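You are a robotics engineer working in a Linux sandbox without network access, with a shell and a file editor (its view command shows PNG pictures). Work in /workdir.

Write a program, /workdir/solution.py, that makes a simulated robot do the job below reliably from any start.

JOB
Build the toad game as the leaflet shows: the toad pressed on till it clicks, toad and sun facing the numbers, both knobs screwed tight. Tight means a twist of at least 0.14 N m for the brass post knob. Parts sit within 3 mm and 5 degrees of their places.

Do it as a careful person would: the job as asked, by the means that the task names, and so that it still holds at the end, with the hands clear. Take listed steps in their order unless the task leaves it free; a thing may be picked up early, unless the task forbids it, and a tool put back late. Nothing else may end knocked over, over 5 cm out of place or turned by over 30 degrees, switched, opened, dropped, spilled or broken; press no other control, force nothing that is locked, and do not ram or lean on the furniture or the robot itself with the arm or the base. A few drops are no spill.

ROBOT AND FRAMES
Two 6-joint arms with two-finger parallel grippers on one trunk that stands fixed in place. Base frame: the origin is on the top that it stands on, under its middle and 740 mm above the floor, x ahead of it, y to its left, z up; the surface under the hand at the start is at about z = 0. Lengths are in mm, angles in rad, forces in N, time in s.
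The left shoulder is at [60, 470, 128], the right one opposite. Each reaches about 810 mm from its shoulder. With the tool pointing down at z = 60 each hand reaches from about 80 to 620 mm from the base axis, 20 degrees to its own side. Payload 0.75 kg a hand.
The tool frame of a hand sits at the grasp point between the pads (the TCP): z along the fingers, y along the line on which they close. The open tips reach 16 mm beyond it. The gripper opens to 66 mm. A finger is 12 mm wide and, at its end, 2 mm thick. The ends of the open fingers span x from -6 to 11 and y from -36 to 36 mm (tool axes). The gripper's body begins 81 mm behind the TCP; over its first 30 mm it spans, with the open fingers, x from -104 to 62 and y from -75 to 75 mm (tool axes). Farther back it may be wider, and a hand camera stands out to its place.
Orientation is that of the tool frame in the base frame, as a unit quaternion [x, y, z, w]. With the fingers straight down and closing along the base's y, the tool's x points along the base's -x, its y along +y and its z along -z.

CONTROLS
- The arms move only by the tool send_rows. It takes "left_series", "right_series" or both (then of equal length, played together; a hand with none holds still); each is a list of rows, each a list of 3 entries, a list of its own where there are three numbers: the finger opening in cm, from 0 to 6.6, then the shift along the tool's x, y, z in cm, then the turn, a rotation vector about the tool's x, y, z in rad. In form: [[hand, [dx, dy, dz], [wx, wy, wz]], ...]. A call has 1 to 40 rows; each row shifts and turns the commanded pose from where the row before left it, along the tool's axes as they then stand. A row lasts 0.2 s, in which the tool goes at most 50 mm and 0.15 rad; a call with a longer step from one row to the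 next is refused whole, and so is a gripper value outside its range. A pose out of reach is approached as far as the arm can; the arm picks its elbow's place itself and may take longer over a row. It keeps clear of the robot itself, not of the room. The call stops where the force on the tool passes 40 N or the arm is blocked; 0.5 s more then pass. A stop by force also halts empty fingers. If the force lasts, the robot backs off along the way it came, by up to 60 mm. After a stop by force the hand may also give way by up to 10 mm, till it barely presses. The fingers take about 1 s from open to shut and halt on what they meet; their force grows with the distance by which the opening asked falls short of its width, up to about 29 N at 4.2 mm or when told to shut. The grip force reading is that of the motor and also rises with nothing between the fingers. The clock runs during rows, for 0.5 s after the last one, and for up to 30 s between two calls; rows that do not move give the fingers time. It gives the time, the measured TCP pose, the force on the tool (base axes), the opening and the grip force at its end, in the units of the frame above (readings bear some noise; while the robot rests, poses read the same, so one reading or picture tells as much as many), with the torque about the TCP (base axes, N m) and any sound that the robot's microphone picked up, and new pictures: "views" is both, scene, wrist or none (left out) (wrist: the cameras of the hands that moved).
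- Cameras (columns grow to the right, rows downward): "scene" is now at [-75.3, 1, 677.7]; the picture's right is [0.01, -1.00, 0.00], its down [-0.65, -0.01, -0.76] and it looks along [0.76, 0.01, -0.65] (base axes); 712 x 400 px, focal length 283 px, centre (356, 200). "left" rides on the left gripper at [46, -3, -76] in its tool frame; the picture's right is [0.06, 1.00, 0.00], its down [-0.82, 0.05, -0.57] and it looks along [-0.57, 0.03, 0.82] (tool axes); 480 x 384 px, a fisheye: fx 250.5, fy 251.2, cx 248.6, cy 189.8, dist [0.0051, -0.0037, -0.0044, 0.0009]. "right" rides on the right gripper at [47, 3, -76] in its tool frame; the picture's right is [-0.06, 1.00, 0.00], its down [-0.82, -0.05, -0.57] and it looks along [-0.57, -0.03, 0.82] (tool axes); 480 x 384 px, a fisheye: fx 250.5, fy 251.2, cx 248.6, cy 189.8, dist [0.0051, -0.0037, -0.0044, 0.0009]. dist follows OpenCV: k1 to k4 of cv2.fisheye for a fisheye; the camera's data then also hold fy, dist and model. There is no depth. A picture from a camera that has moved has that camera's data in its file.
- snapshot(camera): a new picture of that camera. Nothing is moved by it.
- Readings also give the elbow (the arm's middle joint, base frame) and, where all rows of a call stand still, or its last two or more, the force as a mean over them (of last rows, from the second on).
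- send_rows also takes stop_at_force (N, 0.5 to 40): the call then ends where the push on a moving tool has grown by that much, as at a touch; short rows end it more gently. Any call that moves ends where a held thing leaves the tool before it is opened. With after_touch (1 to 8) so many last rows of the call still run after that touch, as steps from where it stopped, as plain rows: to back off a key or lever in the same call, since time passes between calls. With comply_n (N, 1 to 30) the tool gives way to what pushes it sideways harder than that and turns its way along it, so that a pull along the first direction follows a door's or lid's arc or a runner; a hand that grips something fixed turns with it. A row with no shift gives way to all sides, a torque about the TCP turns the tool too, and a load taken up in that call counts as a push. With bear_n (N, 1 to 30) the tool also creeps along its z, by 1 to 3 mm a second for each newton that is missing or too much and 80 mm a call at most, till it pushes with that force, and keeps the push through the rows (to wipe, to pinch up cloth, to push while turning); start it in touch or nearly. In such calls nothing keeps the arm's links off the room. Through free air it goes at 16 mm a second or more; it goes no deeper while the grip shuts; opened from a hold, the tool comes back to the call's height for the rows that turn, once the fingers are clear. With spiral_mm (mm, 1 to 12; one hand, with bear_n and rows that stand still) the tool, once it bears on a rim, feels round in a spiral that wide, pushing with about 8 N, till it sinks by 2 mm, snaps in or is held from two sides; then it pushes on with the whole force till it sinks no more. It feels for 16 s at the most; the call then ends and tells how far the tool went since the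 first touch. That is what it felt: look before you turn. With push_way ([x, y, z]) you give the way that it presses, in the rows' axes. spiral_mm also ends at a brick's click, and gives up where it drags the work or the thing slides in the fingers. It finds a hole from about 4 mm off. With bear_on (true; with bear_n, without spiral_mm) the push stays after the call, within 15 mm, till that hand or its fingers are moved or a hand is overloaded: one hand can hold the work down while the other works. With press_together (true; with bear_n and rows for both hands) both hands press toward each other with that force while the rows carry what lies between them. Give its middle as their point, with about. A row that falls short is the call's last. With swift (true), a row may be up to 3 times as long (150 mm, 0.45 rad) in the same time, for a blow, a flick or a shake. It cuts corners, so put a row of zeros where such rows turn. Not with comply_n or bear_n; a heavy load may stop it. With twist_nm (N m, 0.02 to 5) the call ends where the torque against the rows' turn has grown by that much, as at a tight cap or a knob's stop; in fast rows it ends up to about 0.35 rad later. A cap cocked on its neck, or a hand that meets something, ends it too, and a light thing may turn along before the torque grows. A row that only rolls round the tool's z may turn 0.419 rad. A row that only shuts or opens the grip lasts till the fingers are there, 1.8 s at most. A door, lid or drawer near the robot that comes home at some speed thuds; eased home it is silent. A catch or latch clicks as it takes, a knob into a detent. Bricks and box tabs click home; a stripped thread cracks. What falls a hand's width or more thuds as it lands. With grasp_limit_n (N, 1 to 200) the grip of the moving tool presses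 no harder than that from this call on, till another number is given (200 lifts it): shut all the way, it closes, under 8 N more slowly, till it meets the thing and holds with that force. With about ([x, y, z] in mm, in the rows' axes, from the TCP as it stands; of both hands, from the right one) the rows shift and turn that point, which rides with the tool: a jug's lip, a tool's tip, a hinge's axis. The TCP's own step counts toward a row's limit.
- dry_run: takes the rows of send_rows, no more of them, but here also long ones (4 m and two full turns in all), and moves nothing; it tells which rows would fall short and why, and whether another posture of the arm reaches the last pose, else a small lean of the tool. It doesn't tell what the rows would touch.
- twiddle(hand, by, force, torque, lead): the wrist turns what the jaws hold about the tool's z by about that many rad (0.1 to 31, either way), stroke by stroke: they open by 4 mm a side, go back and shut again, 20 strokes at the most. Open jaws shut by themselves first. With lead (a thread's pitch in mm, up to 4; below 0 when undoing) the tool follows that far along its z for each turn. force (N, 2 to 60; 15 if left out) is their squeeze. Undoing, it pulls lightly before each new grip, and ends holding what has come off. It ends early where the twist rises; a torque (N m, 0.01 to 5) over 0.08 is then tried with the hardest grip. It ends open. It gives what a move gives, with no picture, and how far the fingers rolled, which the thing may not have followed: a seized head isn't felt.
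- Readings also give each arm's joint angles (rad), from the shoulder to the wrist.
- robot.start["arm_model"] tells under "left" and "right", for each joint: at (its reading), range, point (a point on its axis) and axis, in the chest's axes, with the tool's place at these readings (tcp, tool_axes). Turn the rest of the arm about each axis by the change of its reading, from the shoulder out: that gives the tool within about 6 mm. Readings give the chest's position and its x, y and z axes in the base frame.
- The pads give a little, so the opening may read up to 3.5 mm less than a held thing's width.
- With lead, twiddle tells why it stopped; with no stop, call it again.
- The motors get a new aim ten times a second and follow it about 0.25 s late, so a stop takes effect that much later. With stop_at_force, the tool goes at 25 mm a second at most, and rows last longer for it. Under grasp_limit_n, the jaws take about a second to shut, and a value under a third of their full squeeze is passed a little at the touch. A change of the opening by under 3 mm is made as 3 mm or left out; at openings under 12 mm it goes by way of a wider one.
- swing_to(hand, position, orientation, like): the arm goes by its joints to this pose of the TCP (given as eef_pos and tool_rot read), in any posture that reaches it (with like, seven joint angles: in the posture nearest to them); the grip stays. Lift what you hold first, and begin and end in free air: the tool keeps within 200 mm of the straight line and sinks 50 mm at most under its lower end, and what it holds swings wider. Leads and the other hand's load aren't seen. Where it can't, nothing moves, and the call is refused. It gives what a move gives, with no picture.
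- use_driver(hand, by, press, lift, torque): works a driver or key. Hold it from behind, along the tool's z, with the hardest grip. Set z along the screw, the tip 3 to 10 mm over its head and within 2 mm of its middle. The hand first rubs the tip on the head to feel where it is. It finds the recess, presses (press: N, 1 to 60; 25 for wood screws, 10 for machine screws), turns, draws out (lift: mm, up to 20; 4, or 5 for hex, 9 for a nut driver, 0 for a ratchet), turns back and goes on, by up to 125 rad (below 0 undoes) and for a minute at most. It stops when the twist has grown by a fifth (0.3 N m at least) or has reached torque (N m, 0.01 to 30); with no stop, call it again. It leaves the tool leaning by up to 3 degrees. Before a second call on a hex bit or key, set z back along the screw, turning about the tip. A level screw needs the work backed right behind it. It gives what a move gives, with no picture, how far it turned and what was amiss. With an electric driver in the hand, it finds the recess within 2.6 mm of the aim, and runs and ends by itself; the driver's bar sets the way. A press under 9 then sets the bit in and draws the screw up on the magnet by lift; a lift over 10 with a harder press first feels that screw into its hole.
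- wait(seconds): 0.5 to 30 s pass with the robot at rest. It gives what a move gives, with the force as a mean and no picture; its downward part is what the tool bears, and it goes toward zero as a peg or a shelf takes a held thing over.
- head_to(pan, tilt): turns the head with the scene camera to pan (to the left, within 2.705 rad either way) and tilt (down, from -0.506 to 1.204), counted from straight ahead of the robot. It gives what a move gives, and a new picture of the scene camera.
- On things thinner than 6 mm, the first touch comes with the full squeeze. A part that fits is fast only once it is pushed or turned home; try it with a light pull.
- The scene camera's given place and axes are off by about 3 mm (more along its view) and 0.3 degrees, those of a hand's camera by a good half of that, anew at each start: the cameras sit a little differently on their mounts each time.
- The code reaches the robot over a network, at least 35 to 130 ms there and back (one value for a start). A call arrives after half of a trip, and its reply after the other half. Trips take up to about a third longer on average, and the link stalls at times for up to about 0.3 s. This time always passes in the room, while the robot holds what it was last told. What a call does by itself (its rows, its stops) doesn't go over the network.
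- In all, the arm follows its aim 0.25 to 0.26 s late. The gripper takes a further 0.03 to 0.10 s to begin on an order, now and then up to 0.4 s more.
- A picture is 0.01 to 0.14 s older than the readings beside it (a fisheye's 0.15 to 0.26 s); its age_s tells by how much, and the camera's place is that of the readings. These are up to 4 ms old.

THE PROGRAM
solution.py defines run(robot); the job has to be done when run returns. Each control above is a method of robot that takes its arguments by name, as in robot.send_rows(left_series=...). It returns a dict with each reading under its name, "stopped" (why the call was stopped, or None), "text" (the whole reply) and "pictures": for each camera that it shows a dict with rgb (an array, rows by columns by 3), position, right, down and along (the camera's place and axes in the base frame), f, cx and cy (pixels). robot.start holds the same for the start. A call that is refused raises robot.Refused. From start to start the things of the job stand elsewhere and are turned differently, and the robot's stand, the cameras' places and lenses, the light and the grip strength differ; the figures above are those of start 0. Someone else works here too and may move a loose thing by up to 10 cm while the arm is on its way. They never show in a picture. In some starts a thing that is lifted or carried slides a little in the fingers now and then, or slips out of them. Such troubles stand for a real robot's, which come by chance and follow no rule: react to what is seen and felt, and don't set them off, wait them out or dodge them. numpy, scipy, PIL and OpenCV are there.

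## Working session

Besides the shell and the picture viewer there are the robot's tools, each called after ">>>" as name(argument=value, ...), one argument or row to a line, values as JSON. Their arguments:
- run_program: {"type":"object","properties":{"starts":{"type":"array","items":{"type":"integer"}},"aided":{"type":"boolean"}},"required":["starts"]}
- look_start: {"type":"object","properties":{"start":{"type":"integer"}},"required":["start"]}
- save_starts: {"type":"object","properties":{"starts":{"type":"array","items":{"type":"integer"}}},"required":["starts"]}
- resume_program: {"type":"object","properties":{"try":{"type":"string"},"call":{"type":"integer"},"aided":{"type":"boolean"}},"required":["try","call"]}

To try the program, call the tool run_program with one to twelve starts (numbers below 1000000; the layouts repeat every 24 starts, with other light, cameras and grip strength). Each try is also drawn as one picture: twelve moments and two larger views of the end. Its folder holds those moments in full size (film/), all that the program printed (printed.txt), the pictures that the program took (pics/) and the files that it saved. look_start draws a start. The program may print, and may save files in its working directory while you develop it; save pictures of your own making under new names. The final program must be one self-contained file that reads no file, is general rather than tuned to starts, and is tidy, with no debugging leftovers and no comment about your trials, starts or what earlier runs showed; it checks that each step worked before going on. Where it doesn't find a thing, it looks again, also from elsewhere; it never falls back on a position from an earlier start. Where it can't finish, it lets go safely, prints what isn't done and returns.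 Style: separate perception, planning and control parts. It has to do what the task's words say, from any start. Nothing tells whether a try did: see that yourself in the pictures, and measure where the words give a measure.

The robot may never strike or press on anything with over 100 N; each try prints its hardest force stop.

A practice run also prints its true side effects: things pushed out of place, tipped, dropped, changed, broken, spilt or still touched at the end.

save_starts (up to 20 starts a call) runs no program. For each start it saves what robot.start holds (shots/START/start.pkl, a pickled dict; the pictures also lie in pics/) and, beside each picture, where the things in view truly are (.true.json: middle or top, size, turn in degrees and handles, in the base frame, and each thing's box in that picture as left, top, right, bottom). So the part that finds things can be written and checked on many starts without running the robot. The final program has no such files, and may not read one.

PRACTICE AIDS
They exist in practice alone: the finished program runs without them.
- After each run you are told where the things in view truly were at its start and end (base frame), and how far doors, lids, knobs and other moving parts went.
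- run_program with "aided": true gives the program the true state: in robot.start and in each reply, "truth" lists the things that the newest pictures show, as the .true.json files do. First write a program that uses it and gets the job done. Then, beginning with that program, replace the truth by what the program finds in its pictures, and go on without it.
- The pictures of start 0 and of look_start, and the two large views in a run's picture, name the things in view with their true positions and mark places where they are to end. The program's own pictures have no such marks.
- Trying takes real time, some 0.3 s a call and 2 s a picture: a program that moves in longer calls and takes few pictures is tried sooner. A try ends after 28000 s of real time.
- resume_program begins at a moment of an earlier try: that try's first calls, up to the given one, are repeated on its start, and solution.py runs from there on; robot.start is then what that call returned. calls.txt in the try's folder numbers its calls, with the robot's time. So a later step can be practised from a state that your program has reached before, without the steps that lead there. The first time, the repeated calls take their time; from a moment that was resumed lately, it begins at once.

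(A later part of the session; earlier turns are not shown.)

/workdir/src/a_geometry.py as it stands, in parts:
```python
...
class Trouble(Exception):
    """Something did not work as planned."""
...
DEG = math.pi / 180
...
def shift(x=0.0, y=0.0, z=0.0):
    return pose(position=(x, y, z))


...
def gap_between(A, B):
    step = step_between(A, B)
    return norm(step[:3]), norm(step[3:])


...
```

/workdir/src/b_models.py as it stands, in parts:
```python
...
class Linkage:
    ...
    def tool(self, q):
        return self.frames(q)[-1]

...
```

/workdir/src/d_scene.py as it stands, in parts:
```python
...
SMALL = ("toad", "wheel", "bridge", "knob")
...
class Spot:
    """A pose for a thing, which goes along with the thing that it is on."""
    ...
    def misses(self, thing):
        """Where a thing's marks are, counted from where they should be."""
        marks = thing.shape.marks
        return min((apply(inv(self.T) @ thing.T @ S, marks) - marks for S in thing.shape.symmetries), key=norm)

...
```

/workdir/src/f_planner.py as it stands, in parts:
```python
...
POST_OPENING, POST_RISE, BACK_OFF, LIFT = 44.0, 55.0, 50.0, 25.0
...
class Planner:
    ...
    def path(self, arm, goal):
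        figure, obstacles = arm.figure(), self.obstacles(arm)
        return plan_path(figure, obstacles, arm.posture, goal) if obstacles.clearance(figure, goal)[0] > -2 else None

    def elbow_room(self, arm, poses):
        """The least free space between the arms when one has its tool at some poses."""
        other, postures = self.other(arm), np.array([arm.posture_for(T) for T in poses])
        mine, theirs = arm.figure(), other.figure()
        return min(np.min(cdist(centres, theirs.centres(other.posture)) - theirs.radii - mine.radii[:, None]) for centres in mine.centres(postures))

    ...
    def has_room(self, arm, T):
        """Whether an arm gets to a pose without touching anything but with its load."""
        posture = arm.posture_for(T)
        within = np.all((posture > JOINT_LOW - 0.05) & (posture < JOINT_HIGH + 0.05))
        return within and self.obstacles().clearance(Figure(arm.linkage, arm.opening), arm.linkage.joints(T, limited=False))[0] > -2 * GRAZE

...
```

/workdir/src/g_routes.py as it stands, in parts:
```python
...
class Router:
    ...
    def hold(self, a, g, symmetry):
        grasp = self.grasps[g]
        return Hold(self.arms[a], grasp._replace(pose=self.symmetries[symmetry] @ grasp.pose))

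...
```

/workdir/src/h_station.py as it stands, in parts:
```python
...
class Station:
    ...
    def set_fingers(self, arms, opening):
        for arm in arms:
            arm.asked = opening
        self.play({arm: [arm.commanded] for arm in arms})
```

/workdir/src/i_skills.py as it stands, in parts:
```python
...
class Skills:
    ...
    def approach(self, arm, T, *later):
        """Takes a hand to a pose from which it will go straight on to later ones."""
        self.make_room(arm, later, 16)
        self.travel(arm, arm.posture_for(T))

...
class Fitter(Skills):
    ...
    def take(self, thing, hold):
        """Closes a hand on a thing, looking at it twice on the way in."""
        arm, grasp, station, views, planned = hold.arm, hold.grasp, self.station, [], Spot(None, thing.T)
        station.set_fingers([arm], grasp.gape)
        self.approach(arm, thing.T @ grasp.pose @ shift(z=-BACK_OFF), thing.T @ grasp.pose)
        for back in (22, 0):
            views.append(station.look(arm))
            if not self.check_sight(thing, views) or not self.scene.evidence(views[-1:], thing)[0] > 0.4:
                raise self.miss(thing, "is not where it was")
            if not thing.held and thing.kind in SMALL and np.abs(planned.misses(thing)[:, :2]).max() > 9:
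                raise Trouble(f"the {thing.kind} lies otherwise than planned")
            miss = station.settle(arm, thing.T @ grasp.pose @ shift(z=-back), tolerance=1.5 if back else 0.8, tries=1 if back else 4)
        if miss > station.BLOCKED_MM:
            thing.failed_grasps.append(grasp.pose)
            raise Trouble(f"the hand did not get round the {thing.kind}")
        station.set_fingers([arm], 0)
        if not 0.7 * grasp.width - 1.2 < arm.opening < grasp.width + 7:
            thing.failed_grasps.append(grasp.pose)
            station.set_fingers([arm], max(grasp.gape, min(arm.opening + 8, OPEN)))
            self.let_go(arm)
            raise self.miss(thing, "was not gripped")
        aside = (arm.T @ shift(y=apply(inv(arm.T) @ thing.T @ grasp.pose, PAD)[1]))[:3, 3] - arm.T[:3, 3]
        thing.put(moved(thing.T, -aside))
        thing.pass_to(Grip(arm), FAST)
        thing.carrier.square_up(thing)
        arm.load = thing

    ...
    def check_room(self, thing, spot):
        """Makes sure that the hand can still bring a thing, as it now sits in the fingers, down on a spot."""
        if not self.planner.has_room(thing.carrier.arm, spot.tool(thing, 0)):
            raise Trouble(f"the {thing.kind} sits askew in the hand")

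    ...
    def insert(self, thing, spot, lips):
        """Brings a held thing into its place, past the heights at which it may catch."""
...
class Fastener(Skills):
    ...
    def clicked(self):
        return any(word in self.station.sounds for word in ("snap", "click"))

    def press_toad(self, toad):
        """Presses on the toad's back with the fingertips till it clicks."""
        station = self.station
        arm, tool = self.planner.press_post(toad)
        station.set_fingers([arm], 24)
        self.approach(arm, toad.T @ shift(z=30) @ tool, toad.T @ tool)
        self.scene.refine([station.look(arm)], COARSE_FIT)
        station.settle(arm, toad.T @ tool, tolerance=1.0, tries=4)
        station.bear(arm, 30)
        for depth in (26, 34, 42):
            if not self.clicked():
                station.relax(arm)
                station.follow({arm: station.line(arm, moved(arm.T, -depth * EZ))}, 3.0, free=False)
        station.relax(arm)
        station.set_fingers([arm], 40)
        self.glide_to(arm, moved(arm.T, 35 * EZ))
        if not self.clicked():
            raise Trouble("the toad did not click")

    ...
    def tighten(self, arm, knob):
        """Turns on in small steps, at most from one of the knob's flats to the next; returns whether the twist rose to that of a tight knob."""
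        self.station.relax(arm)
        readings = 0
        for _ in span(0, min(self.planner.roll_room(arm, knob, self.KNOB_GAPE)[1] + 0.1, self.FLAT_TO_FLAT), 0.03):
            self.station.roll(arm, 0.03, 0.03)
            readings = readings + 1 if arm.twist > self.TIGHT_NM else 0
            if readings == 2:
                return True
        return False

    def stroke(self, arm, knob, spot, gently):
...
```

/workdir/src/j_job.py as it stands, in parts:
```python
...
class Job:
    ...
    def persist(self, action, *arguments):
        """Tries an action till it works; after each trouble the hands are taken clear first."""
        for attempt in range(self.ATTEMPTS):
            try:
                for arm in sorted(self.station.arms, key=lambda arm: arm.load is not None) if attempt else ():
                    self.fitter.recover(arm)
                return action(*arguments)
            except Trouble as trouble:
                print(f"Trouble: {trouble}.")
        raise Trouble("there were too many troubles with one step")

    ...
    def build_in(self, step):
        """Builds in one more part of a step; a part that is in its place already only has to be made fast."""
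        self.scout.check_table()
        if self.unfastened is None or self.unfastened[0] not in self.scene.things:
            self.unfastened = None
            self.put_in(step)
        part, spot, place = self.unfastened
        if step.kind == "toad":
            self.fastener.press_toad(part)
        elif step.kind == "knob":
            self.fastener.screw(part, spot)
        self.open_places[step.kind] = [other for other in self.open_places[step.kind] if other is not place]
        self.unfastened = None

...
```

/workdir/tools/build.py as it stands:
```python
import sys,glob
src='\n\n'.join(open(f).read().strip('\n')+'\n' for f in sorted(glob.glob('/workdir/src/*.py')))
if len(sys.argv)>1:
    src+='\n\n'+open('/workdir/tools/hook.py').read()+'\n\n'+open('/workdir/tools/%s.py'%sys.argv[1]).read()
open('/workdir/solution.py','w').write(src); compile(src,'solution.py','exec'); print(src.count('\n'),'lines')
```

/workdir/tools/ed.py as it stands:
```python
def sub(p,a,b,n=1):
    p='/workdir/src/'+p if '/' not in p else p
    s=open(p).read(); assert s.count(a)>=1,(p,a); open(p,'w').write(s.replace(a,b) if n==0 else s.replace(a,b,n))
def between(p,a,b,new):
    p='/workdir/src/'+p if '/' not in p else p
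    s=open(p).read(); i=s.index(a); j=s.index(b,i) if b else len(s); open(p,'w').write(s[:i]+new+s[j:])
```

View /workdir/view/a.png

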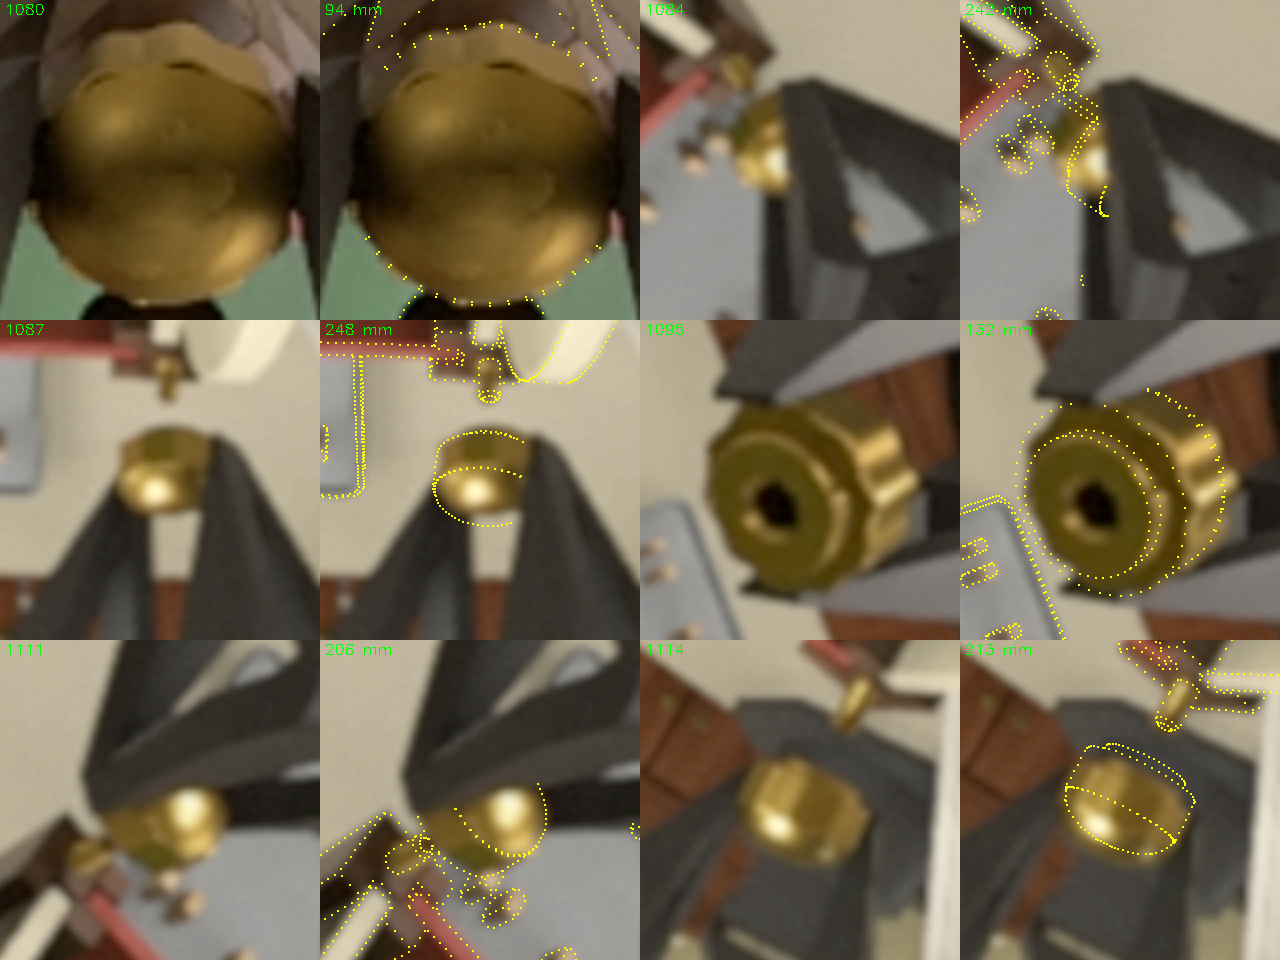

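```bash
cd /workdir && python3 - <<'E'
import sys; sys.path.insert(0,'tools')
from ed import *
sub('i_skills.py','''        arm, grasp, station, views, planned = hold.arm, hold.grasp, self.station, [], Spot(None, thing.T)
        station.set_fingers([arm], grasp.gape)
        self.approach(arm, thing.T @ grasp.pose @ shift(z=-BACK_OFF), thing.T @ grasp.pose)
''','''        arm, grasp, station, views = hold.arm, hold.grasp, self.station, []
        planned = thing.T @ grasp.pose
        station.set_fingers([arm], grasp.gape)
        self.approach(arm, planned @ shift(z=-BACK_OFF), planned)
''')
sub('i_skills.py','''            if not thing.held and thing.kind in SMALL and np.abs(planned.misses(thing)[:, :2]).max() > 9:
''','''            distance, angle = gap_between(planned, thing.T @ grasp.pose)
            if angle > 16 * DEG or distance > 12 and thing.kind in SMALL and not thing.held:
''')
sub('i_skills.py','''        if not self.planner.has_room(thing.carrier.arm, spot.tool(thing, 0)):
''','''        arm, T = thing.carrier.arm, spot.tool(thing, 0)
        if not self.planner.has_room(arm, T) or self.planner.elbow_room(arm, [T]) < 0:
''')
sub('i_skills.py','''            if readings == 2:
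                return True
''','''            if readings == 2:
                print(f"The knob stands a twist of {arm.twist:.2f} N m.")
                return True
''')
sub('i_skills.py','''        if not self.clicked():
            raise Trouble("the toad did not click")
''','''        if not self.clicked():
            raise Trouble("the toad did not click")
        print("The toad has clicked.")
''')
sub('j_job.py','''        self.unfastened = None

    def ferry''','''        self.unfastened = None
        print(f"Built in: {step.kind}.")

    def ferry''')
E
grep -n "def gap_between" -A5 src/a_geometry.py; grep -n "def inner\|PRINT" tools/hook.py | head -5; cat src/g_routes.py
```

```text
133:def gap_between(A, B):
134-    step = step_between(A, B)
135-    return norm(step[:3]), norm(step[3:])
136-
137-
138-class Solid:
114:    G['print']=lambda *a:(log('PRINT',*a),sys.stdout.write('[%d] '%DEV['calls']+' '.join(map(str,a))+'\n'))
Grasp = collections.namedtuple("Grasp", "pose width gape cost")
Hold = collections.namedtuple("Hold", "arm grasp")
Route = collections.namedtuple("Route", "cost hold way target taker", defaults=[None])


def pinches(places, yaws_deg, tilts_deg):
    """Tool poses that pinch from above at places: the line of closing is y turned by a yaw, and the hand leans about it."""
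    return combos(places, turn(EZ, np.multiply(yaws_deg, DEG)), turn(EY, math.pi + np.multiply(tilts_deg, DEG)), shift(*-PAD))


def board_pinches(shape):
    """Pinches on a board's faces, along its upper and lower edge, and across it for when it lies flat."""
    yaws = (0, 180)[:3 - len(shape.symmetries)]
    reach = shape.high[0] - 17
    for x in np.linspace(-reach, reach, 9):
        top = 200 - shape.hit(np.array([x, 0, 200.0]), -EZ[None])[0]
        yield pinches(shift(x, 0, top - 12), yaws, span(-75, 75, 15)), 6.0, 20.0, abs(x) / 80
        yield pinches(shift(x, 0, 12), yaws, span(90, 270, 30)), 6.0, 20.0, abs(x) / 80 + 1
        if top < 56 and abs(x) < 1 or top < 41:
            for face in SIGNS:
                lying = shift(x, 4.5 * face, top / 2) @ turn(EX, -face * math.pi / 2)
                yield pinches(lying, yaws, (0, 20, -20)), top, 16.0, abs(x) / 40 + 2


def part_pinches(kind):
    """Families of pinches on a thing: poses, width, spare opening, cost."""
    if kind == "deck":
        for z, cost in ((17.2, 0), (19, 1.5)):
            yield pinches(shift(0, 30, z), (0, 180), span(-30, 30, 7.5)), 14.0, 18.0, cost
    elif kind == "toad":
        for z, cost in ((11.5, 0), (14, 0.3)):
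            for skew in (0, 12, -12, 24, -24):
                yield pinches(shift(z=z), (90 + skew, 270 + skew), span(-40, 40, 10)), 45.2, 20.0, cost + abs(skew) / 8
        for skew in (0, 20, -20, 40, -40, 55, -55):
            yield pinches(shift(z=12.5), (90 + skew, 270 + skew), span(-60, 60, 15)), 45.2, 20.0, 2.5 + abs(skew) / 12
        for place, width, cost in (((0, 7, 22.5), 45.6, 4), ((0, -15, 47), 31.2, 8)):
            yield pinches(shift(*place), (90, 270), span(-60, 60, 15)), width, 18.0, cost
    elif kind == "wheel":
        for z, roll, cost in ((11, 0, 0), (13, 0, 0.5), (15, 0, 1.5), (14, 12, 2.5), (14, -12, 2.5)):
            yield pinches(shift(z=z) @ turn(EX, roll * DEG), 0, span(-40, 40, 10)), 21.6, 18.0, cost
        yield pinches(shift(z=WHEEL_HUB_Z) @ turn(EX, math.pi / 4) @ shift(z=11), (0, 180), span(-20, 20, 10)), 2.8, 13.0, 2
        yield pinches(combos(shift(28.5, 0, WHEEL_HUB_Z), turns(EX, 15, -45, 30), shift(z=2)), (0, 180), span(-60, 60, 20)), 4.4, 10.0, 5
    elif kind == "knob":
        for z, spare, cost in ((9.5, 16, 0), (11.5, 16, 0.5), (13.5, 9, 3), (15, 9, 6)):
            yield pinches(shift(z=z), 0, span(-50, 50, 10)) @ shift(PAD[0]), 25.4, spare, cost
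        yield pinches(shift(z=5), 0, span(60, 300, 30)), 25.4, 16.0, 2
        yield pinches(shift(z=9.3) @ turn(EX, math.pi / 2), (0, 180), (0, 30, -30)), 18.7, 16.0, 3
    elif kind == "bridge":
        yield pinches(shift(z=33), 0, span(-50, 50, 10)), 11.8, 18.0, 0
        for roll in (15, -15, 28, -28, 40, -40):
            yield pinches(shift(z=33) @ turn(EX, roll * DEG), 0, span(-30, 30, 15)), 12.0, 18.0, (roll / 15) ** 2
        for side, back in itertools.product(SIGNS, (2.5, 5.5)):
            foot = shift(26 * side, 0, 6.4)
            yield combos(foot, turns(EY, 20), pinches(shift(z=back), 0, 0)), 14.7, 16.0, 1.5 + back / 5
            yield combos(foot, turns(EZ, 45, -45, 45), turns(EX, 15, -150, 150), pinches(shift(z=back), 90, 0)), 14.7, 14.0, 1.5 + back / 5
    else:
        yield from board_pinches(SHAPES[kind])


@functools.cache
def grasps_of(kind):
    """The ways to take a thing, but for its symmetries, in which the open hand gets to it untouched."""
    grasps, shape = [], SHAPES[kind]
    for poses, width, spare, cost in part_pinches(kind):
        gape = min(width + spare, OPEN)
        balls = np.vstack([BODY_BALLS, finger_balls(width + (8 if kind == "toad" else 3))])
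        for T in poses:
            if min(np.min(shape.depth(apply(T @ shift(z=-back), balls[:, :3])) - balls[:, 3]) for back in (0, 10, 20)) > -0.5:
                grasps.append(Grasp(T, width, gape, cost))
    return grasps


def tight_grasps(kind, random):
    """Many grasps for a thing in a tight spot: a little off the usual ones, and with the fingers less open."""
    usual, grasps = grasps_of(kind), []
    for k in random.integers(len(usual), size=18000 // len(SHAPES[kind].symmetries)):
        step = random.uniform((-2, 0, -3.5, -0.14, -0.26, -0.14), (2, 0, 0, 0.14, 0.26, 0.14))
        T, width, gape, cost = usual[k]
        grasps.append(Grasp(T @ shift(*PAD) @ step_pose(step) @ shift(*-PAD), width, min(width + 10, gape), cost + 8 * norm(step[[3, 5]])))
    return grasps


def strain(postures):
    """How awkward postures are: near the joints' ends, or stretched out."""
    room = np.minimum(postures - JOINT_LOW, JOINT_HIGH - postures)
    return np.sum(np.exp(-room / 0.12), axis=-1) + 3 * np.exp(-room[..., 2] / 0.25)


def awkwardness(kind, grasp):
    """How ill a grasp suits the fitting of an upright thing."""
    lever, lean = norm(apply(grasp.pose, PAD)[:2]), math.acos(np.clip(-grasp.pose[2, 2], -1, 1))
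    if kind == "knob":
        return 0.0 if lean < 7 * DEG and norm(apply(grasp.pose, PAD * EZ)[:2]) < 3 else math.inf
    return lever / 12 * (kind != "deck") + (lean / (25 * DEG)) ** 2


def hindrance(kind, grasp):
    """How ill a grasp suits a further leg; it is worst if a small thing cannot be set down with it."""
    tips = finger_balls(grasp.gape)
    grounded = np.min(apply(grasp.pose, tips[:, :3])[:, 2] - tips[:, 3]) < 0.6 or grasp.pose[2, 2] > -0.4
    return 4 * (1 + grasp.pose[2, 2]) + 12 * (grounded and kind in SMALL)


class Router:
    """Finds the cheapest way of a thing to its goal: in one hand, by way of a resting place, or from hand to hand."""
    REST_COST, HANDOVER_COST, DETOUR_COST = 7.0, 7.0, 14.0

    def __init__(self, planner, thing, grasps=None):
        self.planner, self.thing, self.arms, self.obstacles = planner, thing, planner.arms, planner.obstacles(without=[thing])
        self.grasps = list(grasps or grasps_of(thing.kind))
        if thing.held:
            width = thing.carrier.width
            self.grasps.append(Grasp(inv(thing.in_hand), width, min(width + 14, OPEN), 0.0))
        self.poses = np.array([grasp.pose for grasp in self.grasps])
        self.symmetries = np.array(thing.shape.symmetries)
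        self.takes = np.array([grasp.cost for grasp in self.grasps], float)
        for failed in thing.failed_grasps:
            unlike = np.linalg.norm((self.symmetries[:, None] @ self.poses - failed) * (20, 20, 20, 1), axis=(2, 3)).min(0)
            self.takes += 5 * np.exp(-(unlike / 8) ** 2)
        self.retakes = np.where(np.arange(len(self.grasps)) < len(self.grasps) - thing.held, self.takes, np.inf)

    def holds(self, T, rise, checked=True):
        """For the thing at a pose, by arm and grasp: what it costs to be there, and which symmetry does best."""
        tools = combos(T, self.symmetries, self.poses)
        gapes = np.tile([grasp.gape for grasp in self.grasps], len(self.symmetries))
        margins = np.tile(np.where(self.retakes < np.inf, 1.0, -GRAZE), len(self.symmetries))
        costs = np.full((2, len(tools)), np.inf)
        down = np.flatnonzero(tools[:, 2, 2] < -0.4)
        stages = np.array([tools[down], tools[down] @ shift(z=-BACK_OFF), moved(tools[down], rise * EZ)])
        for arm, cost in zip(self.arms, costs):
            postures = arm.linkage.joints(stages)
            sound = np.abs(postures - postures[0]).max(axis=(0, 2)) < 0.8
            cost[down[sound]] = strain(postures[:, sound]).max(0) + 2 * (1 + tools[down[sound], 2, 2])
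            for gape in set(gapes[down[sound]]) if checked else ():
                figure, mine = Figure(arm.linkage, gape), sound & (gapes[down] == gape)
                gaps = self.obstacles.gaps(figure.centres(postures[0, mine]), figure.radii)
                tips = figure.radii < 2.6
                gap = np.minimum(gaps[:, tips].min(1) + 0.5, gaps[:, ~tips].min(1))
                free = gap > margins[down[mine]]
                gap[free] = np.minimum(gap[free], self.obstacles.clearance(figure, postures[1, mine][free]) - 2)
                cost[down[mine]] += np.where(gap > margins[down[mine]], 5 * np.exp(-gap.clip(0) / 2.5), np.inf)
        costs = costs.reshape(2, len(self.symmetries), -1)
        return costs.min(1), costs.argmin(1)

    def hold(self, a, g, symmetry):
        grasp = self.grasps[g]
        return Hold(self.arms[a], grasp._replace(pose=self.symmetries[symmetry] @ grasp.pose))

    def rests(self):
        """Upright poses on flat ground with room all round."""
        shape, xs, ys, cell, poses = self.thing.shape, (290, 660), (-400, 400), 2.5, []
        if self.thing.kind not in SMALL:
            return []
        grid = grid_poses(xs, ys, cell)[:, :3, 3]
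        grid[:, 2] = self.planner.scene.ground(grid)[0]
        heights = self.obstacles.floor(grid).reshape(len(span(*xs, cell)), -1)
        level = (ndimage.morphological_gradient(heights, 2) < 1) & (np.abs(heights - grid[:, 2].reshape(heights.shape)) < 1)
        distances = cell * ndimage.distance_transform_edt(np.pad(level, 1))[1:-1, 1:-1]
        for yaw in np.eye(4)[None] if self.thing.kind == "knob" else turns(EZ, 45, 0, 359 / min(len(shape.symmetries), 2)):
            outline = np.unique(np.round(apply(yaw, shape_balls(shape)[:, :3])[:, :2] / cell).astype(int), axis=0)
            room = np.min([np.roll(distances, -offset, (0, 1)) for offset in outline], axis=0).ravel()
            spots = grid[room > 4][np.argsort((np.abs(grid[:, 1]) + grid[:, 0] - 4 * np.minimum(room, 14))[room > 4])]
            while len(spots):
                poses.append(moved(yaw, spots[0]))
                spots = spots[np.linalg.norm(spots - spots[0], axis=1) > 10 + 0.12 * abs(spots[0, 1]) + 24 * (spots[0, 2] < 30)]
        return poses

    def by_rest(self, starts, ends):
        """By arm and grasp: the cost of going on by way of a resting place, and that place."""
        def onward(T, checked):
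            costs, symmetries = self.holds(T, LIFT, checked)
            return costs + self.REST_COST + np.min(costs + self.retakes + ends), symmetries

        best, places = np.full(ends.shape, np.inf), np.zeros((*ends.shape, 4, 4))
        hopes = [(np.min(starts + onward(T, False)[0]), T) for T in self.rests()]
        for hope, T in sorted(hopes, key=lambda pair: pair[0])[:60]:
            if hope >= np.min(starts + best):
                break
            costs, symmetries = onward(T, True)
            better = costs < best
            best[better], places[better] = costs[better], T @ self.symmetries[symmetries[better]]
        return best, places

    def apart(self, giver, taker):
        """Whether two hands can hold the thing together, and each can back off."""
        def balls(grasp):
            hand = np.vstack([BODY_BALLS, finger_balls(grasp.gape), finger_balls(grasp.width)])
            return apply(grasp.pose, hand[:, :3]), hand[:, 3], grasp.pose[:3, 2]

        (a, radii, way_a), (b, _, way_b) = balls(giver), balls(taker)
        needed = (radii + np.minimum(radii, 7))[:, None] + radii + np.minimum(radii, 7)
        return all(np.all(cdist(a - back_a * way_a, b - back_b * way_b) > needed) for back_a, back_b in ((0, 0), (25, 0), (0, 25)))

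    def meeting(self, giver, taker):
        """The cost and the pose at which the thing best passes from one hold to the other."""
        spins = np.array([pose(R) for R in Rotation.random(500, random_state=0).as_matrix()])
        spots = [shift(x, y, z) for x in (390, 470) for y in (-90, 0, 90) for z in (200, 270)]
        poses = combos(spots, np.vstack([turns(EZ, 10), spins]), shift(*-self.thing.shape.centre))
        costs, postures, figures = np.zeros(len(poses)), [], []
        for hold in (giver, taker):
            tools = poses @ hold.grasp.pose
            q = hold.arm.linkage.joints(np.array([tools, tools @ shift(z=-BACK_OFF)]))
            sound = np.abs(q[0] - q[1]).max(1) < 0.6
            costs += np.where(sound, strain(q).max(0) + 1.5 * (1 + tools[:, 2, 2]) + 0.4 * np.abs(q[0, :, 3]), np.inf)
            postures.append(q)
            figures.append(Figure(hold.arm.linkage, hold.grasp.gape, self.thing.shape, inv(hold.grasp.pose)))
        costs += poses[:, 2, 3] / 200
        for k in np.argsort(costs)[:40]:
            if costs[k] < np.inf and all(self.obstacles.clearance(figure, q[:, k]).min() > 25 for figure, q in zip(figures, postures)):
                a, b = (figure.centres(q[0, k])[:len(UPPER_BALLS) + len(FOREARM_BALLS)] for figure, q in zip(figures, postures))
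                if cdist(a, b).min() > 110:
                    return costs[k] / 2, poses[k]
        return np.inf, None

    def by_handover(self, starts, symmetries, ends):
        pairs = [(starts[a, i] + ends[1 - a, j], a, i, j) for a in (0, 1)
                 for i in np.flatnonzero(starts[a] < np.inf) for j in np.flatnonzero(ends[1 - a] < np.inf)]
        best, tried = Route(np.inf, None, None, None), 0
        for cost, a, i, j in sorted(pairs)[:6000]:
            if cost + self.HANDOVER_COST + 2 > best.cost or tried > 30:
                break
            giver = self.hold(a, i, symmetries[a, i])
            for taker in (self.hold(1 - a, j, k) for k in range(0, len(self.symmetries), len(self.symmetries) // 9 + 1)):
                if self.apart(giver.grasp, taker.grasp):
                    tried += 1
                    extra, T = self.meeting(giver, taker)
                    if cost + self.HANDOVER_COST + extra < best.cost:
                        best = Route(cost + self.HANDOVER_COST + extra, giver, "hand over", T, taker)
        return best

    def any_hold(self):
        """The cheapest hold on a thing that lies about, wherever it may lead."""
        costs, symmetries = self.holds(self.thing.T, LIFT)
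        a, g = np.unravel_index(np.argmin(costs + self.takes), costs.shape)
        if costs[a, g] == np.inf:
            raise Trouble(f"no hand gets at the {self.thing.kind}")
        return self.hold(a, g, symmetries[a, g])

    def route(self, goal, depth, last_way=None):
        """The hold to begin with and what to do with it next: fit the thing, rest it or hand it over; no way has no finite cost."""
        thing = self.thing
        if thing.held:
            starts, symmetries = np.full((2, len(self.grasps)), np.inf), np.zeros((2, len(self.grasps)), int)
            starts[self.arms.index(thing.carrier.arm), -1] = 0
        else:
            starts, symmetries = self.holds(thing.T, LIFT)
            starts += self.takes
        ends, turned = self.holds(goal, depth + 15)
        ends += [awkwardness(thing.kind, grasp) for grasp in self.grasps]

        def cheapest(way, costs, targets):
            a, g = np.unravel_index(np.argmin(starts + costs), costs.shape)
            return Route(starts[a, g] + costs[a, g], self.hold(a, g, symmetries[a, g]), way, targets[a, g])

        routes = [cheapest("fit", ends, goal @ self.symmetries[turned])]
        if routes[0].cost > starts.min() + ends.min() + self.REST_COST:
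            onward = self.DETOUR_COST + np.array([hindrance(thing.kind, grasp) for grasp in self.grasps])
            detours = np.minimum(ends, onward + np.minimum(ends.min(1, keepdims=True), self.DETOUR_COST))
            routes.append(cheapest("rest", *self.by_rest(starts, detours)))
            again = np.minimum(ends, detours + 2 * self.DETOUR_COST * (last_way == "hand over"))
            routes.append(self.by_handover(starts, symmetries, again + self.retakes))
        return min(routes, key=lambda route: route.cost)
```

```bash
cd /workdir && (python3 tools/sim.py 3 2>&1 | cut -c1-400) & cd /workdir && (python3 tools/sim.py 14 2>&1 | cut -c1-400); wait; cd /workdir && python3 tools/build.py && cp solution.py /tmp/final_v1.py && head -30 solution.py && grep -c "truth\|open(" solution.py
```

```text
14 [430. -43.] pull29/c2 pull7/c0 divi:L !!Built in: divider. divi:L divi:Rh !!Built in: divider. deck:R !!Built in: deck. knob:R knob:L views1 toad:R !!The toad has clicked. !!Built in: toad. whee:R !!Built in: wheel. brid:L !!Built in: bridge. brid:L brid:R !!Built in: bridge. sun :L !!Built in: sun board. side:L !!Built in: side board. side:L side:Rh !!Built in: side board. knob:R !!The knob st
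3 [430. -44.] pull13/c0 divi:L !!Built in: divider. divi:L divi:Rh !!Built in: divider. deck:R !!Built in: deck. knob:R knob:L toad:R !!The toad has clicked. !!Built in: toad. whee:R !!Built in: wheel. brid:L !!Built in: bridge. brid:L brid:R !!Built in: bridge. sun :L !!Built in: sun board. side:L !!Built in: side board. side:L side:Rh !!Built in: side board. knob:L room2.3 !!The knob stands a tw
2925 lines
import collections
import copy
import functools
import itertools
import math

import cv2
import numpy as np
from scipy import ndimage
from scipy.spatial import ConvexHull
from scipy.spatial.distance import cdist
from scipy.spatial.transform import Rotation


class Trouble(Exception):
    """Something did not work as planned."""


# =============================================================================
# GEOMETRY: poses are 4 x 4 matrices, lengths are mm, angles rad
# =============================================================================
DEG = math.pi / 180
EX, EY, EZ = np.eye(3)


def unit(v):
    v = np.asarray(v, float)
    return v / np.maximum(np.linalg.norm(v, axis=-1, keepdims=True), 1e-12)


0
```

```bash
cd /workdir && python3 - <<'E'
import sys; sys.path.insert(0,'tools')
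from ed import *
sub('j_job.py','''        """Tries an action till it works; after each trouble the hands are taken clear first."""''','''        """Tries an action till it works; after each trouble, or a calculation without a solution, the hands are taken clear first."""''')
sub('j_job.py','''            except Trouble as trouble:
                print(f"Trouble: {trouble}.")
        raise''','''            except (Trouble, ValueError) as trouble:
                print(f"Trouble: {trouble}.")
        raise''')
E
python3 tools/build.py && cp solution.py /tmp/final_v1.py && python3 -c "import solution"
```

```text
2925 lines
```

>>> run_program(
  starts=[1001,1002,1003,1004,1005,1006],
)

```text
start 1001: the program ran to its end; ended at 2104 s after 1341 calls; force stops 2, the hardest at 47 N; side effects: none; picture: runs/063_start1001/film.png
truly, at the start (base frame, mm): toad game cabinet middle [566.0, -36.0, 59.0], turned 174.0 degrees; cream sun board middle [408.0, 248.0, 58.0], turned 89.0 degrees; red side board middle [454.0, 248.0, 32.0], turned 89.0 degrees; red side board middle [500.0, 248.0, 32.0], turned 89.0 degrees; pale divider middle [546.0, 247.0, 28.0], turned 89.0 degrees; pale divider middle [592.0, 247.0, 28.0], turned 89.0 degrees; green deck middle [461.0, -341.0, 40.0], turned 82.0 degrees; yellow paddle wheel middle [605.0, -360.0, 16.0], turned 82.0 degrees; chrome bridge middle [645.0, 186.0, 23.0], turned 89.0 degrees; chrome bridge middle [672.0, 302.0, 22.0], turned 44.0 degrees; brass toad middle [620.0, -279.0, 34.0], turned 82.0 degrees; brass post knob middle [567.0, -422.0, 14.0], turned -90.0 degrees; brass post knob middle [616.0, -427.0, 14.0], turned 82.0 degrees; toad game leaflet middle [182.0, -37.0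, 133.0], turned 87.0 degrees; grey parts tray middle [511.0, -347.0, 12.0], turned 82.0 degrees
truly, at the end (base frame, mm): toad game cabinet middle [429.0, -54.0, 59.0], turned 91.0 degrees; cream sun board middle [331.0, -56.0, 119.0], turned 91.0 degrees; red side board middle [429.0, 68.0, 93.0], turned -179.0 degrees; red side board middle [431.0, -175.0, 93.0], turned 1.0 degrees; pale divider middle [429.0, -89.0, 33.0], turned 1.0 degrees; green deck middle [430.0, -53.0, 75.0], turned 91.0 degrees; yellow paddle wheel middle [475.0, -50.0, 84.0], turned 90.0 degrees; chrome bridge middle [476.0, -122.0, 84.0], turned 90.0 degrees; chrome bridge middle [475.0, 18.0, 84.0], turned -89.0 degrees; brass toad middle [404.0, -53.0, 95.0], turned 93.0 degrees; brass post knob middle [330.0, -179.0, 115.0], turned -99.0 degrees; brass post knob middle [328.0, 70.0, 115.0], turned 104.0 degrees; grey parts tray middle [511.0, -348.0, 12.0], turned 82.0 degrees; grey parts tray middle [534.0, 258.0, 10.0], turned 91.0 degrees
Built in: divider.
Built in: divider.
Built in: deck.
Trouble: the toad did not click.
The toad has clicked.
Built in: toad.
Built in: wheel.
Trouble: the bridge sits askew in the hand.
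Built in: bridge.
Built in: bridge.
Built in: sun board.
Built in: side board.
Built in: side board.
The knob stands a twist of 0.26 N m.
The knob stands a twist of 0.28 N m.
Built in: knob.
The knob stands a twist of 0.26 N m.
The knob stands a twist of 0.28 N m.
Built in: knob.
The toad game is built.

start 1002: the program ran to its end; ended at 2224 s after 1587 calls; force stops 0; side effects: none; picture: runs/063_start1002/film.png
truly, at the start (base frame, mm): toad game cabinet middle [554.0, 50.0, 59.0], turned 84.0 degrees; cream sun board middle [410.0, 357.0, 58.0], turned 91.0 degrees; red side board middle [456.0, 358.0, 32.0], turned 91.0 degrees; red side board middle [502.0, 358.0, 32.0], turned 91.0 degrees; pale divider middle [548.0, 359.0, 28.0], turned 91.0 degrees; pale divider middle [594.0, 360.0, 28.0], turned 91.0 degrees; green deck middle [450.0, -288.0, 40.0], turned 100.0 degrees; yellow paddle wheel middle [587.0, -299.0, 16.0], turned -171.0 degrees; chrome bridge middle [648.0, 301.0, 23.0], turned 91.0 degrees; chrome bridge middle [646.0, 421.0, 23.0], turned 91.0 degrees; brass toad middle [583.0, -183.0, 34.0], turned 100.0 degrees; brass post knob middle [585.0, -367.0, 14.0], turned 100.0 degrees; brass post knob middle [643.0, -365.0, 14.0], turned -85.0 degrees; toad game leaflet middle [196.0, 96.0, 133.0], turned 95.0 degrees; grey parts tray middle [499.0, -280.0, 12.0], turned 100.0 degrees
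truly, at the end (base frame, mm): toad game cabinet middle [423.0, 43.0, 59.0], turned 91.0 degrees; cream sun board middle [324.0, 40.0, 119.0], turned 91.0 degrees; red side board middle [419.0, 165.0, 93.0], turned -178.0 degrees; red side board middle [426.0, -78.0, 93.0], turned 1.0 degrees; pale divider middle [424.0, 8.0, 33.0], turned -179.0 degrees; green deck middle [423.0, 42.0, 75.0], turned 91.0 degrees; yellow paddle wheel middle [468.0, 43.0, 84.0], turned -89.0 degrees; chrome bridge middle [470.0, -27.0, 84.0], turned 91.0 degrees; chrome bridge middle [466.0, 113.0, 84.0], turned 91.0 degrees; brass toad middle [397.0, 41.0, 95.0], turned 89.0 degrees; brass post knob middle [325.0, -84.0, 115.0], turned -44.0 degrees; brass post knob middle [319.0, 165.0, 115.0], turned -166.0 degrees; grey parts tray middle [533.0, 359.0, 10.0], turned 91.0 degrees; grey parts tray middle [506.0, -283.0, 12.0], turned 101.0 degrees; toad game leaflet middle [195.0, 96.0, 133.0], turned 95.0 degrees
Built in: divider.
Built in: divider.
Built in: deck.
Trouble: the hand did not get round the knob.
The toad has clicked.
Built in: toad.
Built in: wheel.
Built in: bridge.
Built in: bridge.
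Built in: sun board.
Built in: side board.
Built in: side board.
Trouble: the knob's thread did not take.
Trouble: there is no way to bring the knob to its place.
Trouble: the knob's thread did not take.
The knob stands a twist of 0.26 N m.
The knob stands a twist of 0.22 N m.
Built in: knob.
The knob stands a twist of 0.26 N m.
The knob stands a twist of 0.27 N m.
Built in: knob.
The toad game is built.

start 1003: the program ran to its end; ended at 1949 s after 1290 calls; force stops 2, the hardest at 46 N; side effects: none; picture: runs/063_start1003/film.png
truly, at the start (base frame, mm): toad game cabinet middle [541.0, -39.0, 59.0], turned -165.0 degrees; cream sun board middle [398.0, 255.0, 58.0], turned 90.0 degrees; red side board middle [444.0, 255.0, 32.0], turned 90.0 degrees; red side board middle [490.0, 255.0, 32.0], turned 90.0 degrees; pale divider middle [536.0, 255.0, 28.0], turned 90.0 degrees; pale divider middle [582.0, 255.0, 28.0], turned 90.0 degrees; green deck middle [447.0, -337.0, 40.0], turned 88.0 degrees; yellow paddle wheel middle [620.0, -361.0, 16.0], turned -8.0 degrees; chrome bridge middle [635.0, 195.0, 23.0], turned 90.0 degrees; chrome bridge middle [635.0, 315.0, 23.0], turned 90.0 degrees; brass toad middle [599.0, -261.0, 34.0], turned 88.0 degrees; brass post knob middle [676.0, -505.0, 9.0], turned -40.0 degrees; brass post knob middle [609.0, -408.0, 14.0], turned 88.0 degrees; toad game leaflet middle [188.0, -158.0, 133.0], turned 88.0 degrees; grey parts tray middle [520.0, 255.0, 10.0], turned 90.0 degrees
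truly, at the end (base frame, mm): toad game cabinet middle [423.0, -42.0, 59.0], turned 90.0 degrees; cream sun board middle [324.0, -41.0, 119.0], turned 90.0 degrees; red side board middle [424.0, 80.0, 93.0], turned 180.0 degrees; red side board middle [423.0, -164.0, 93.0], turned 0.0 degrees; green deck middle [424.0, -41.0, 75.0], turned 90.0 degrees; yellow paddle wheel middle [469.0, -42.0, 84.0], turned 89.0 degrees; chrome bridge middle [469.0, -111.0, 84.0], turned 89.0 degrees; chrome bridge middle [470.0, 29.0, 84.0], turned 90.0 degrees; brass toad middle [398.0, -41.0, 95.0], turned 92.0 degrees; brass post knob middle [324.0, 83.0, 115.0], turned -139.0 degrees; brass post knob middle [322.0, -166.0, 115.0], turned -149.0 degrees; grey parts tray middle [495.0, -345.0, 12.0], turned 89.0 degrees; toad game leaflet middle [188.0, -158.0, 133.0], turned 88.0 degrees; grey parts tray middle [521.0, 262.0, 10.0], turned 89.0 degrees
Built in: divider.
Built in: divider.
Built in: deck.
Trouble: the toad sits askew in the hand.
Trouble: the toad did not click.
The toad has clicked.
Built in: toad.
Built in: wheel.
Built in: bridge.
Built in: bridge.
Built in: sun board.
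Built in: side board.
Trouble: the side board slipped out of the left hand.
Built in: side board.
The knob stands a twist of 0.27 N m.
The knob stands a twist of 0.27 N m.
Built in: knob.
The knob stands a twist of 0.23 N m.
The knob stands a twist of 0.28 N m.
Built in: knob.
The toad game is built.

start 1004: the program ran to its end; ended at 1763 s after 1254 calls; force stops 0; side effects: none; picture: runs/063_start1004/film.png
truly, at the start (base frame, mm): toad game cabinet middle [499.0, -9.0, 59.0], turned -171.0 degrees; cream sun board middle [392.0, 289.0, 58.0], turned 89.0 degrees; red side board middle [438.0, 288.0, 32.0], turned 89.0 degrees; red side board middle [484.0, 287.0, 32.0], turned 89.0 degrees; pale divider middle [530.0, 286.0, 28.0], turned 89.0 degrees; pale divider middle [576.0, 285.0, 28.0], turned 89.0 degrees; green deck middle [420.0, -295.0, 40.0], turned 90.0 degrees; yellow paddle wheel middle [565.0, -295.0, 16.0], turned 90.0 degrees; chrome bridge middle [628.0, 224.0, 23.0], turned 89.0 degrees; chrome bridge middle [627.0, 374.0, 23.0], turned -142.0 degrees; brass toad middle [569.0, -213.0, 34.0], turned 90.0 degrees; brass post knob middle [455.0, -453.0, 9.0], turned 107.0 degrees; brass post knob middle [584.0, -390.0, 14.0], turned 158.0 degrees; toad game leaflet middle [187.0, 9.0, 133.0], turned 91.0 degrees; grey parts tray middle [514.0, 287.0, 10.0], turned 89.0 degrees; grey parts tray middle [470.0, -295.0, 12.0], turned 90.0 degrees
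truly, at the end (base frame, mm): toad game cabinet middle [427.0, -2.0, 59.0], turned 89.0 degrees; cream sun board middle [328.0, 0.0, 119.0], turned 89.0 degrees; red side board middle [429.0, 120.0, 93.0], turned 179.0 degrees; red side board middle [425.0, -124.0, 93.0], turned -1.0 degrees; green deck middle [427.0, -2.0, 75.0], turned 89.0 degrees; yellow paddle wheel middle [473.0, -2.0, 84.0], turned 89.0 degrees; chrome bridge middle [471.0, -73.0, 84.0], turned 89.0 degrees; chrome bridge middle [473.0, 68.0, 84.0], turned 89.0 degrees; brass toad middle [401.0, -1.0, 95.0], turned 89.0 degrees; brass post knob middle [324.0, -125.0, 115.0], turned 84.0 degrees; brass post knob middle [329.0, 124.0, 115.0], turned 177.0 degrees; grey parts tray middle [465.0, -306.0, 12.0], turned 90.0 degrees; grey parts tray middle [516.0, 301.0, 10.0], turned 88.0 degrees
Built in: divider.
Built in: divider.
Built in: deck.
The toad has clicked.
Built in: toad.
Built in: wheel.
Built in: bridge.
Built in: bridge.
Built in: sun board.
Built in: side board.
Built in: side board.
The knob stands a twist of 0.25 N m.
The knob stands a twist of 0.29 N m.
Built in: knob.
The knob stands a twist of 0.30 N m.
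The knob stands a twist of 0.28 N m.
Built in: knob.
The toad game is built.

start 1005: the program ran to its end; ended at 1835 s after 1305 calls; force stops 0; side effects: none; picture: runs/063_start1005/film.png
truly, at the start (base frame, mm): toad game cabinet middle [500.0, -20.0, 59.0], turned 171.0 degrees; cream sun board middle [356.0, 370.0, 58.0], turned 66.0 degrees; red side board middle [398.0, 351.0, 32.0], turned 66.0 degrees; red side board middle [440.0, 333.0, 32.0], turned 66.0 degrees; pale divider middle [482.0, 314.0, 28.0], turned 66.0 degrees; pale divider middle [524.0, 296.0, 28.0], turned 66.0 degrees; green deck middle [420.0, -295.0, 40.0], turned 90.0 degrees; yellow paddle wheel middle [463.0, -453.0, 11.0], turned 3.0 degrees; chrome bridge middle [549.0, 220.0, 23.0], turned 66.0 degrees; chrome bridge middle [580.0, 294.0, 23.0], turned 116.0 degrees; brass toad middle [569.0, -213.0, 34.0], turned 90.0 degrees; brass post knob middle [567.0, -313.0, 14.0], turned -20.0 degrees; brass post knob middle [585.0, -360.0, 14.0], turned 90.0 degrees; toad game leaflet middle [182.0, -92.0, 133.0], turned 90.0 degrees; grey parts tray middle [468.0, 321.0, 10.0], turned 66.0 degrees; grey parts tray middle [470.0, -295.0, 12.0], turned 90.0 degrees
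truly, at the end (base frame, mm): toad game cabinet middle [429.0, 15.0, 59.0], turned 90.0 degrees; cream sun board middle [329.0, 14.0, 119.0], turned 90.0 degrees; red side board middle [428.0, -107.0, 93.0], turned 0.0 degrees; red side board middle [428.0, 137.0, 93.0], turned -180.0 degrees; pale divider middle [429.0, 50.0, 33.0], turned 0.0 degrees; green deck middle [429.0, 16.0, 75.0], turned 90.0 degrees; yellow paddle wheel middle [475.0, 14.0, 84.0], turned -90.0 degrees; chrome bridge middle [474.0, -55.0, 84.0], turned 90.0 degrees; chrome bridge middle [475.0, 86.0, 84.0], turned 90.0 degrees; brass toad middle [403.0, 15.0, 95.0], turned 88.0 degrees; brass post knob middle [328.0, -110.0, 115.0], turned -44.0 degrees; brass post knob middle [328.0, 139.0, 115.0], turned 166.0 degrees; grey parts tray middle [467.0, 326.0, 10.0], turned 68.0 degrees; grey parts tray middle [466.0, -304.0, 12.0], turned 91.0 degrees; toad game leaflet middle [181.0, -93.0, 133.0], turned 90.0 degrees
Built in: divider.
Built in: divider.
Built in: deck.
The toad has clicked.
Built in: toad.
Built in: wheel.
Built in: bridge.
Built in: bridge.
Built in: sun board.
Built in: side board.
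Built in: side board.
The knob stands a twist of 0.21 N m.
The knob stands a twist of 0.24 N m.
Built in: knob.
The knob stands a twist of 0.26 N m.
The knob stands a twist of 0.28 N m.
Built in: knob.
The toad game is built.

start 1006: the program ran to its end; ended at 1874 s after 1317 calls; force stops 0; side effects: none; picture: runs/063_start1006/film.png
truly, at the start (base frame, mm): toad game cabinet middle [449.0, -47.0, 59.0], turned 100.0 degrees; cream sun board middle [398.0, 255.0, 58.0], turned 90.0 degrees; red side board middle [444.0, 255.0, 32.0], turned 90.0 degrees; red side board middle [490.0, 255.0, 32.0], turned 90.0 degrees; pale divider middle [536.0, 255.0, 28.0], turned 90.0 degrees; pale divider middle [582.0, 255.0, 28.0], turned 90.0 degrees; green deck middle [470.0, -345.0, 40.0], turned 90.0 degrees; yellow paddle wheel middle [636.0, -339.0, 16.0], turned 155.0 degrees; chrome bridge middle [635.0, 195.0, 23.0], turned 90.0 degrees; chrome bridge middle [656.0, 340.0, 22.0], turned 176.0 degrees; brass toad middle [619.0, -263.0, 34.0], turned 90.0 degrees; brass post knob middle [519.0, -500.0, 9.0], turned 62.0 degrees; brass post knob middle [631.0, -398.0, 14.0], turned 178.0 degrees; toad game leaflet middle [200.0, -68.0, 133.0], turned 89.0 degrees; grey parts tray middle [520.0, 255.0, 10.0], turned 90.0 degrees; grey parts tray middle [520.0, -345.0, 12.0], turned 90.0 degrees
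truly, at the end (base frame, mm): toad game cabinet middle [424.0, -46.0, 59.0], turned 89.0 degrees; cream sun board middle [325.0, -44.0, 119.0], turned 89.0 degrees; red side board middle [426.0, 76.0, 93.0], turned 179.0 degrees; red side board middle [422.0, -167.0, 93.0], turned -1.0 degrees; pale divider middle [425.0, -11.0, 33.0], turned 179.0 degrees; green deck middle [425.0, -45.0, 75.0], turned 89.0 degrees; yellow paddle wheel middle [470.0, -46.0, 84.0], turned -91.0 degrees; chrome bridge middle [469.0, -115.0, 84.0], turned 89.0 degrees; chrome bridge middle [472.0, 24.0, 84.0], turned 89.0 degrees; brass toad middle [399.0, -44.0, 95.0], turned 90.0 degrees; brass post knob middle [321.0, -168.0, 115.0], turned -61.0 degrees; brass post knob middle [326.0, 81.0, 115.0], turned -137.0 degrees; grey parts tray middle [520.0, -345.0, 12.0], turned 90.0 degrees; grey parts tray middle [520.0, 255.0, 10.0], turned 90.0 degrees; toad game leaflet middle [200.0, -68.0, 133.0], turned 89.0 degrees
Built in: divider.
Built in: divider.
Built in: deck.
The toad has clicked.
Built in: toad.
Built in: wheel.
Built in: bridge.
Built in: bridge.
Built in: sun board.
Built in: side board.
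Built in: side board.
Trouble: the knob's thread did not take.
The knob stands a twist of 0.28 N m.
The knob stands a twist of 0.26 N m.
Built in: knob.
The knob stands a twist of 0.23 N m.
The knob stands a twist of 0.23 N m.
Built in: knob.
The toad game is built.
```

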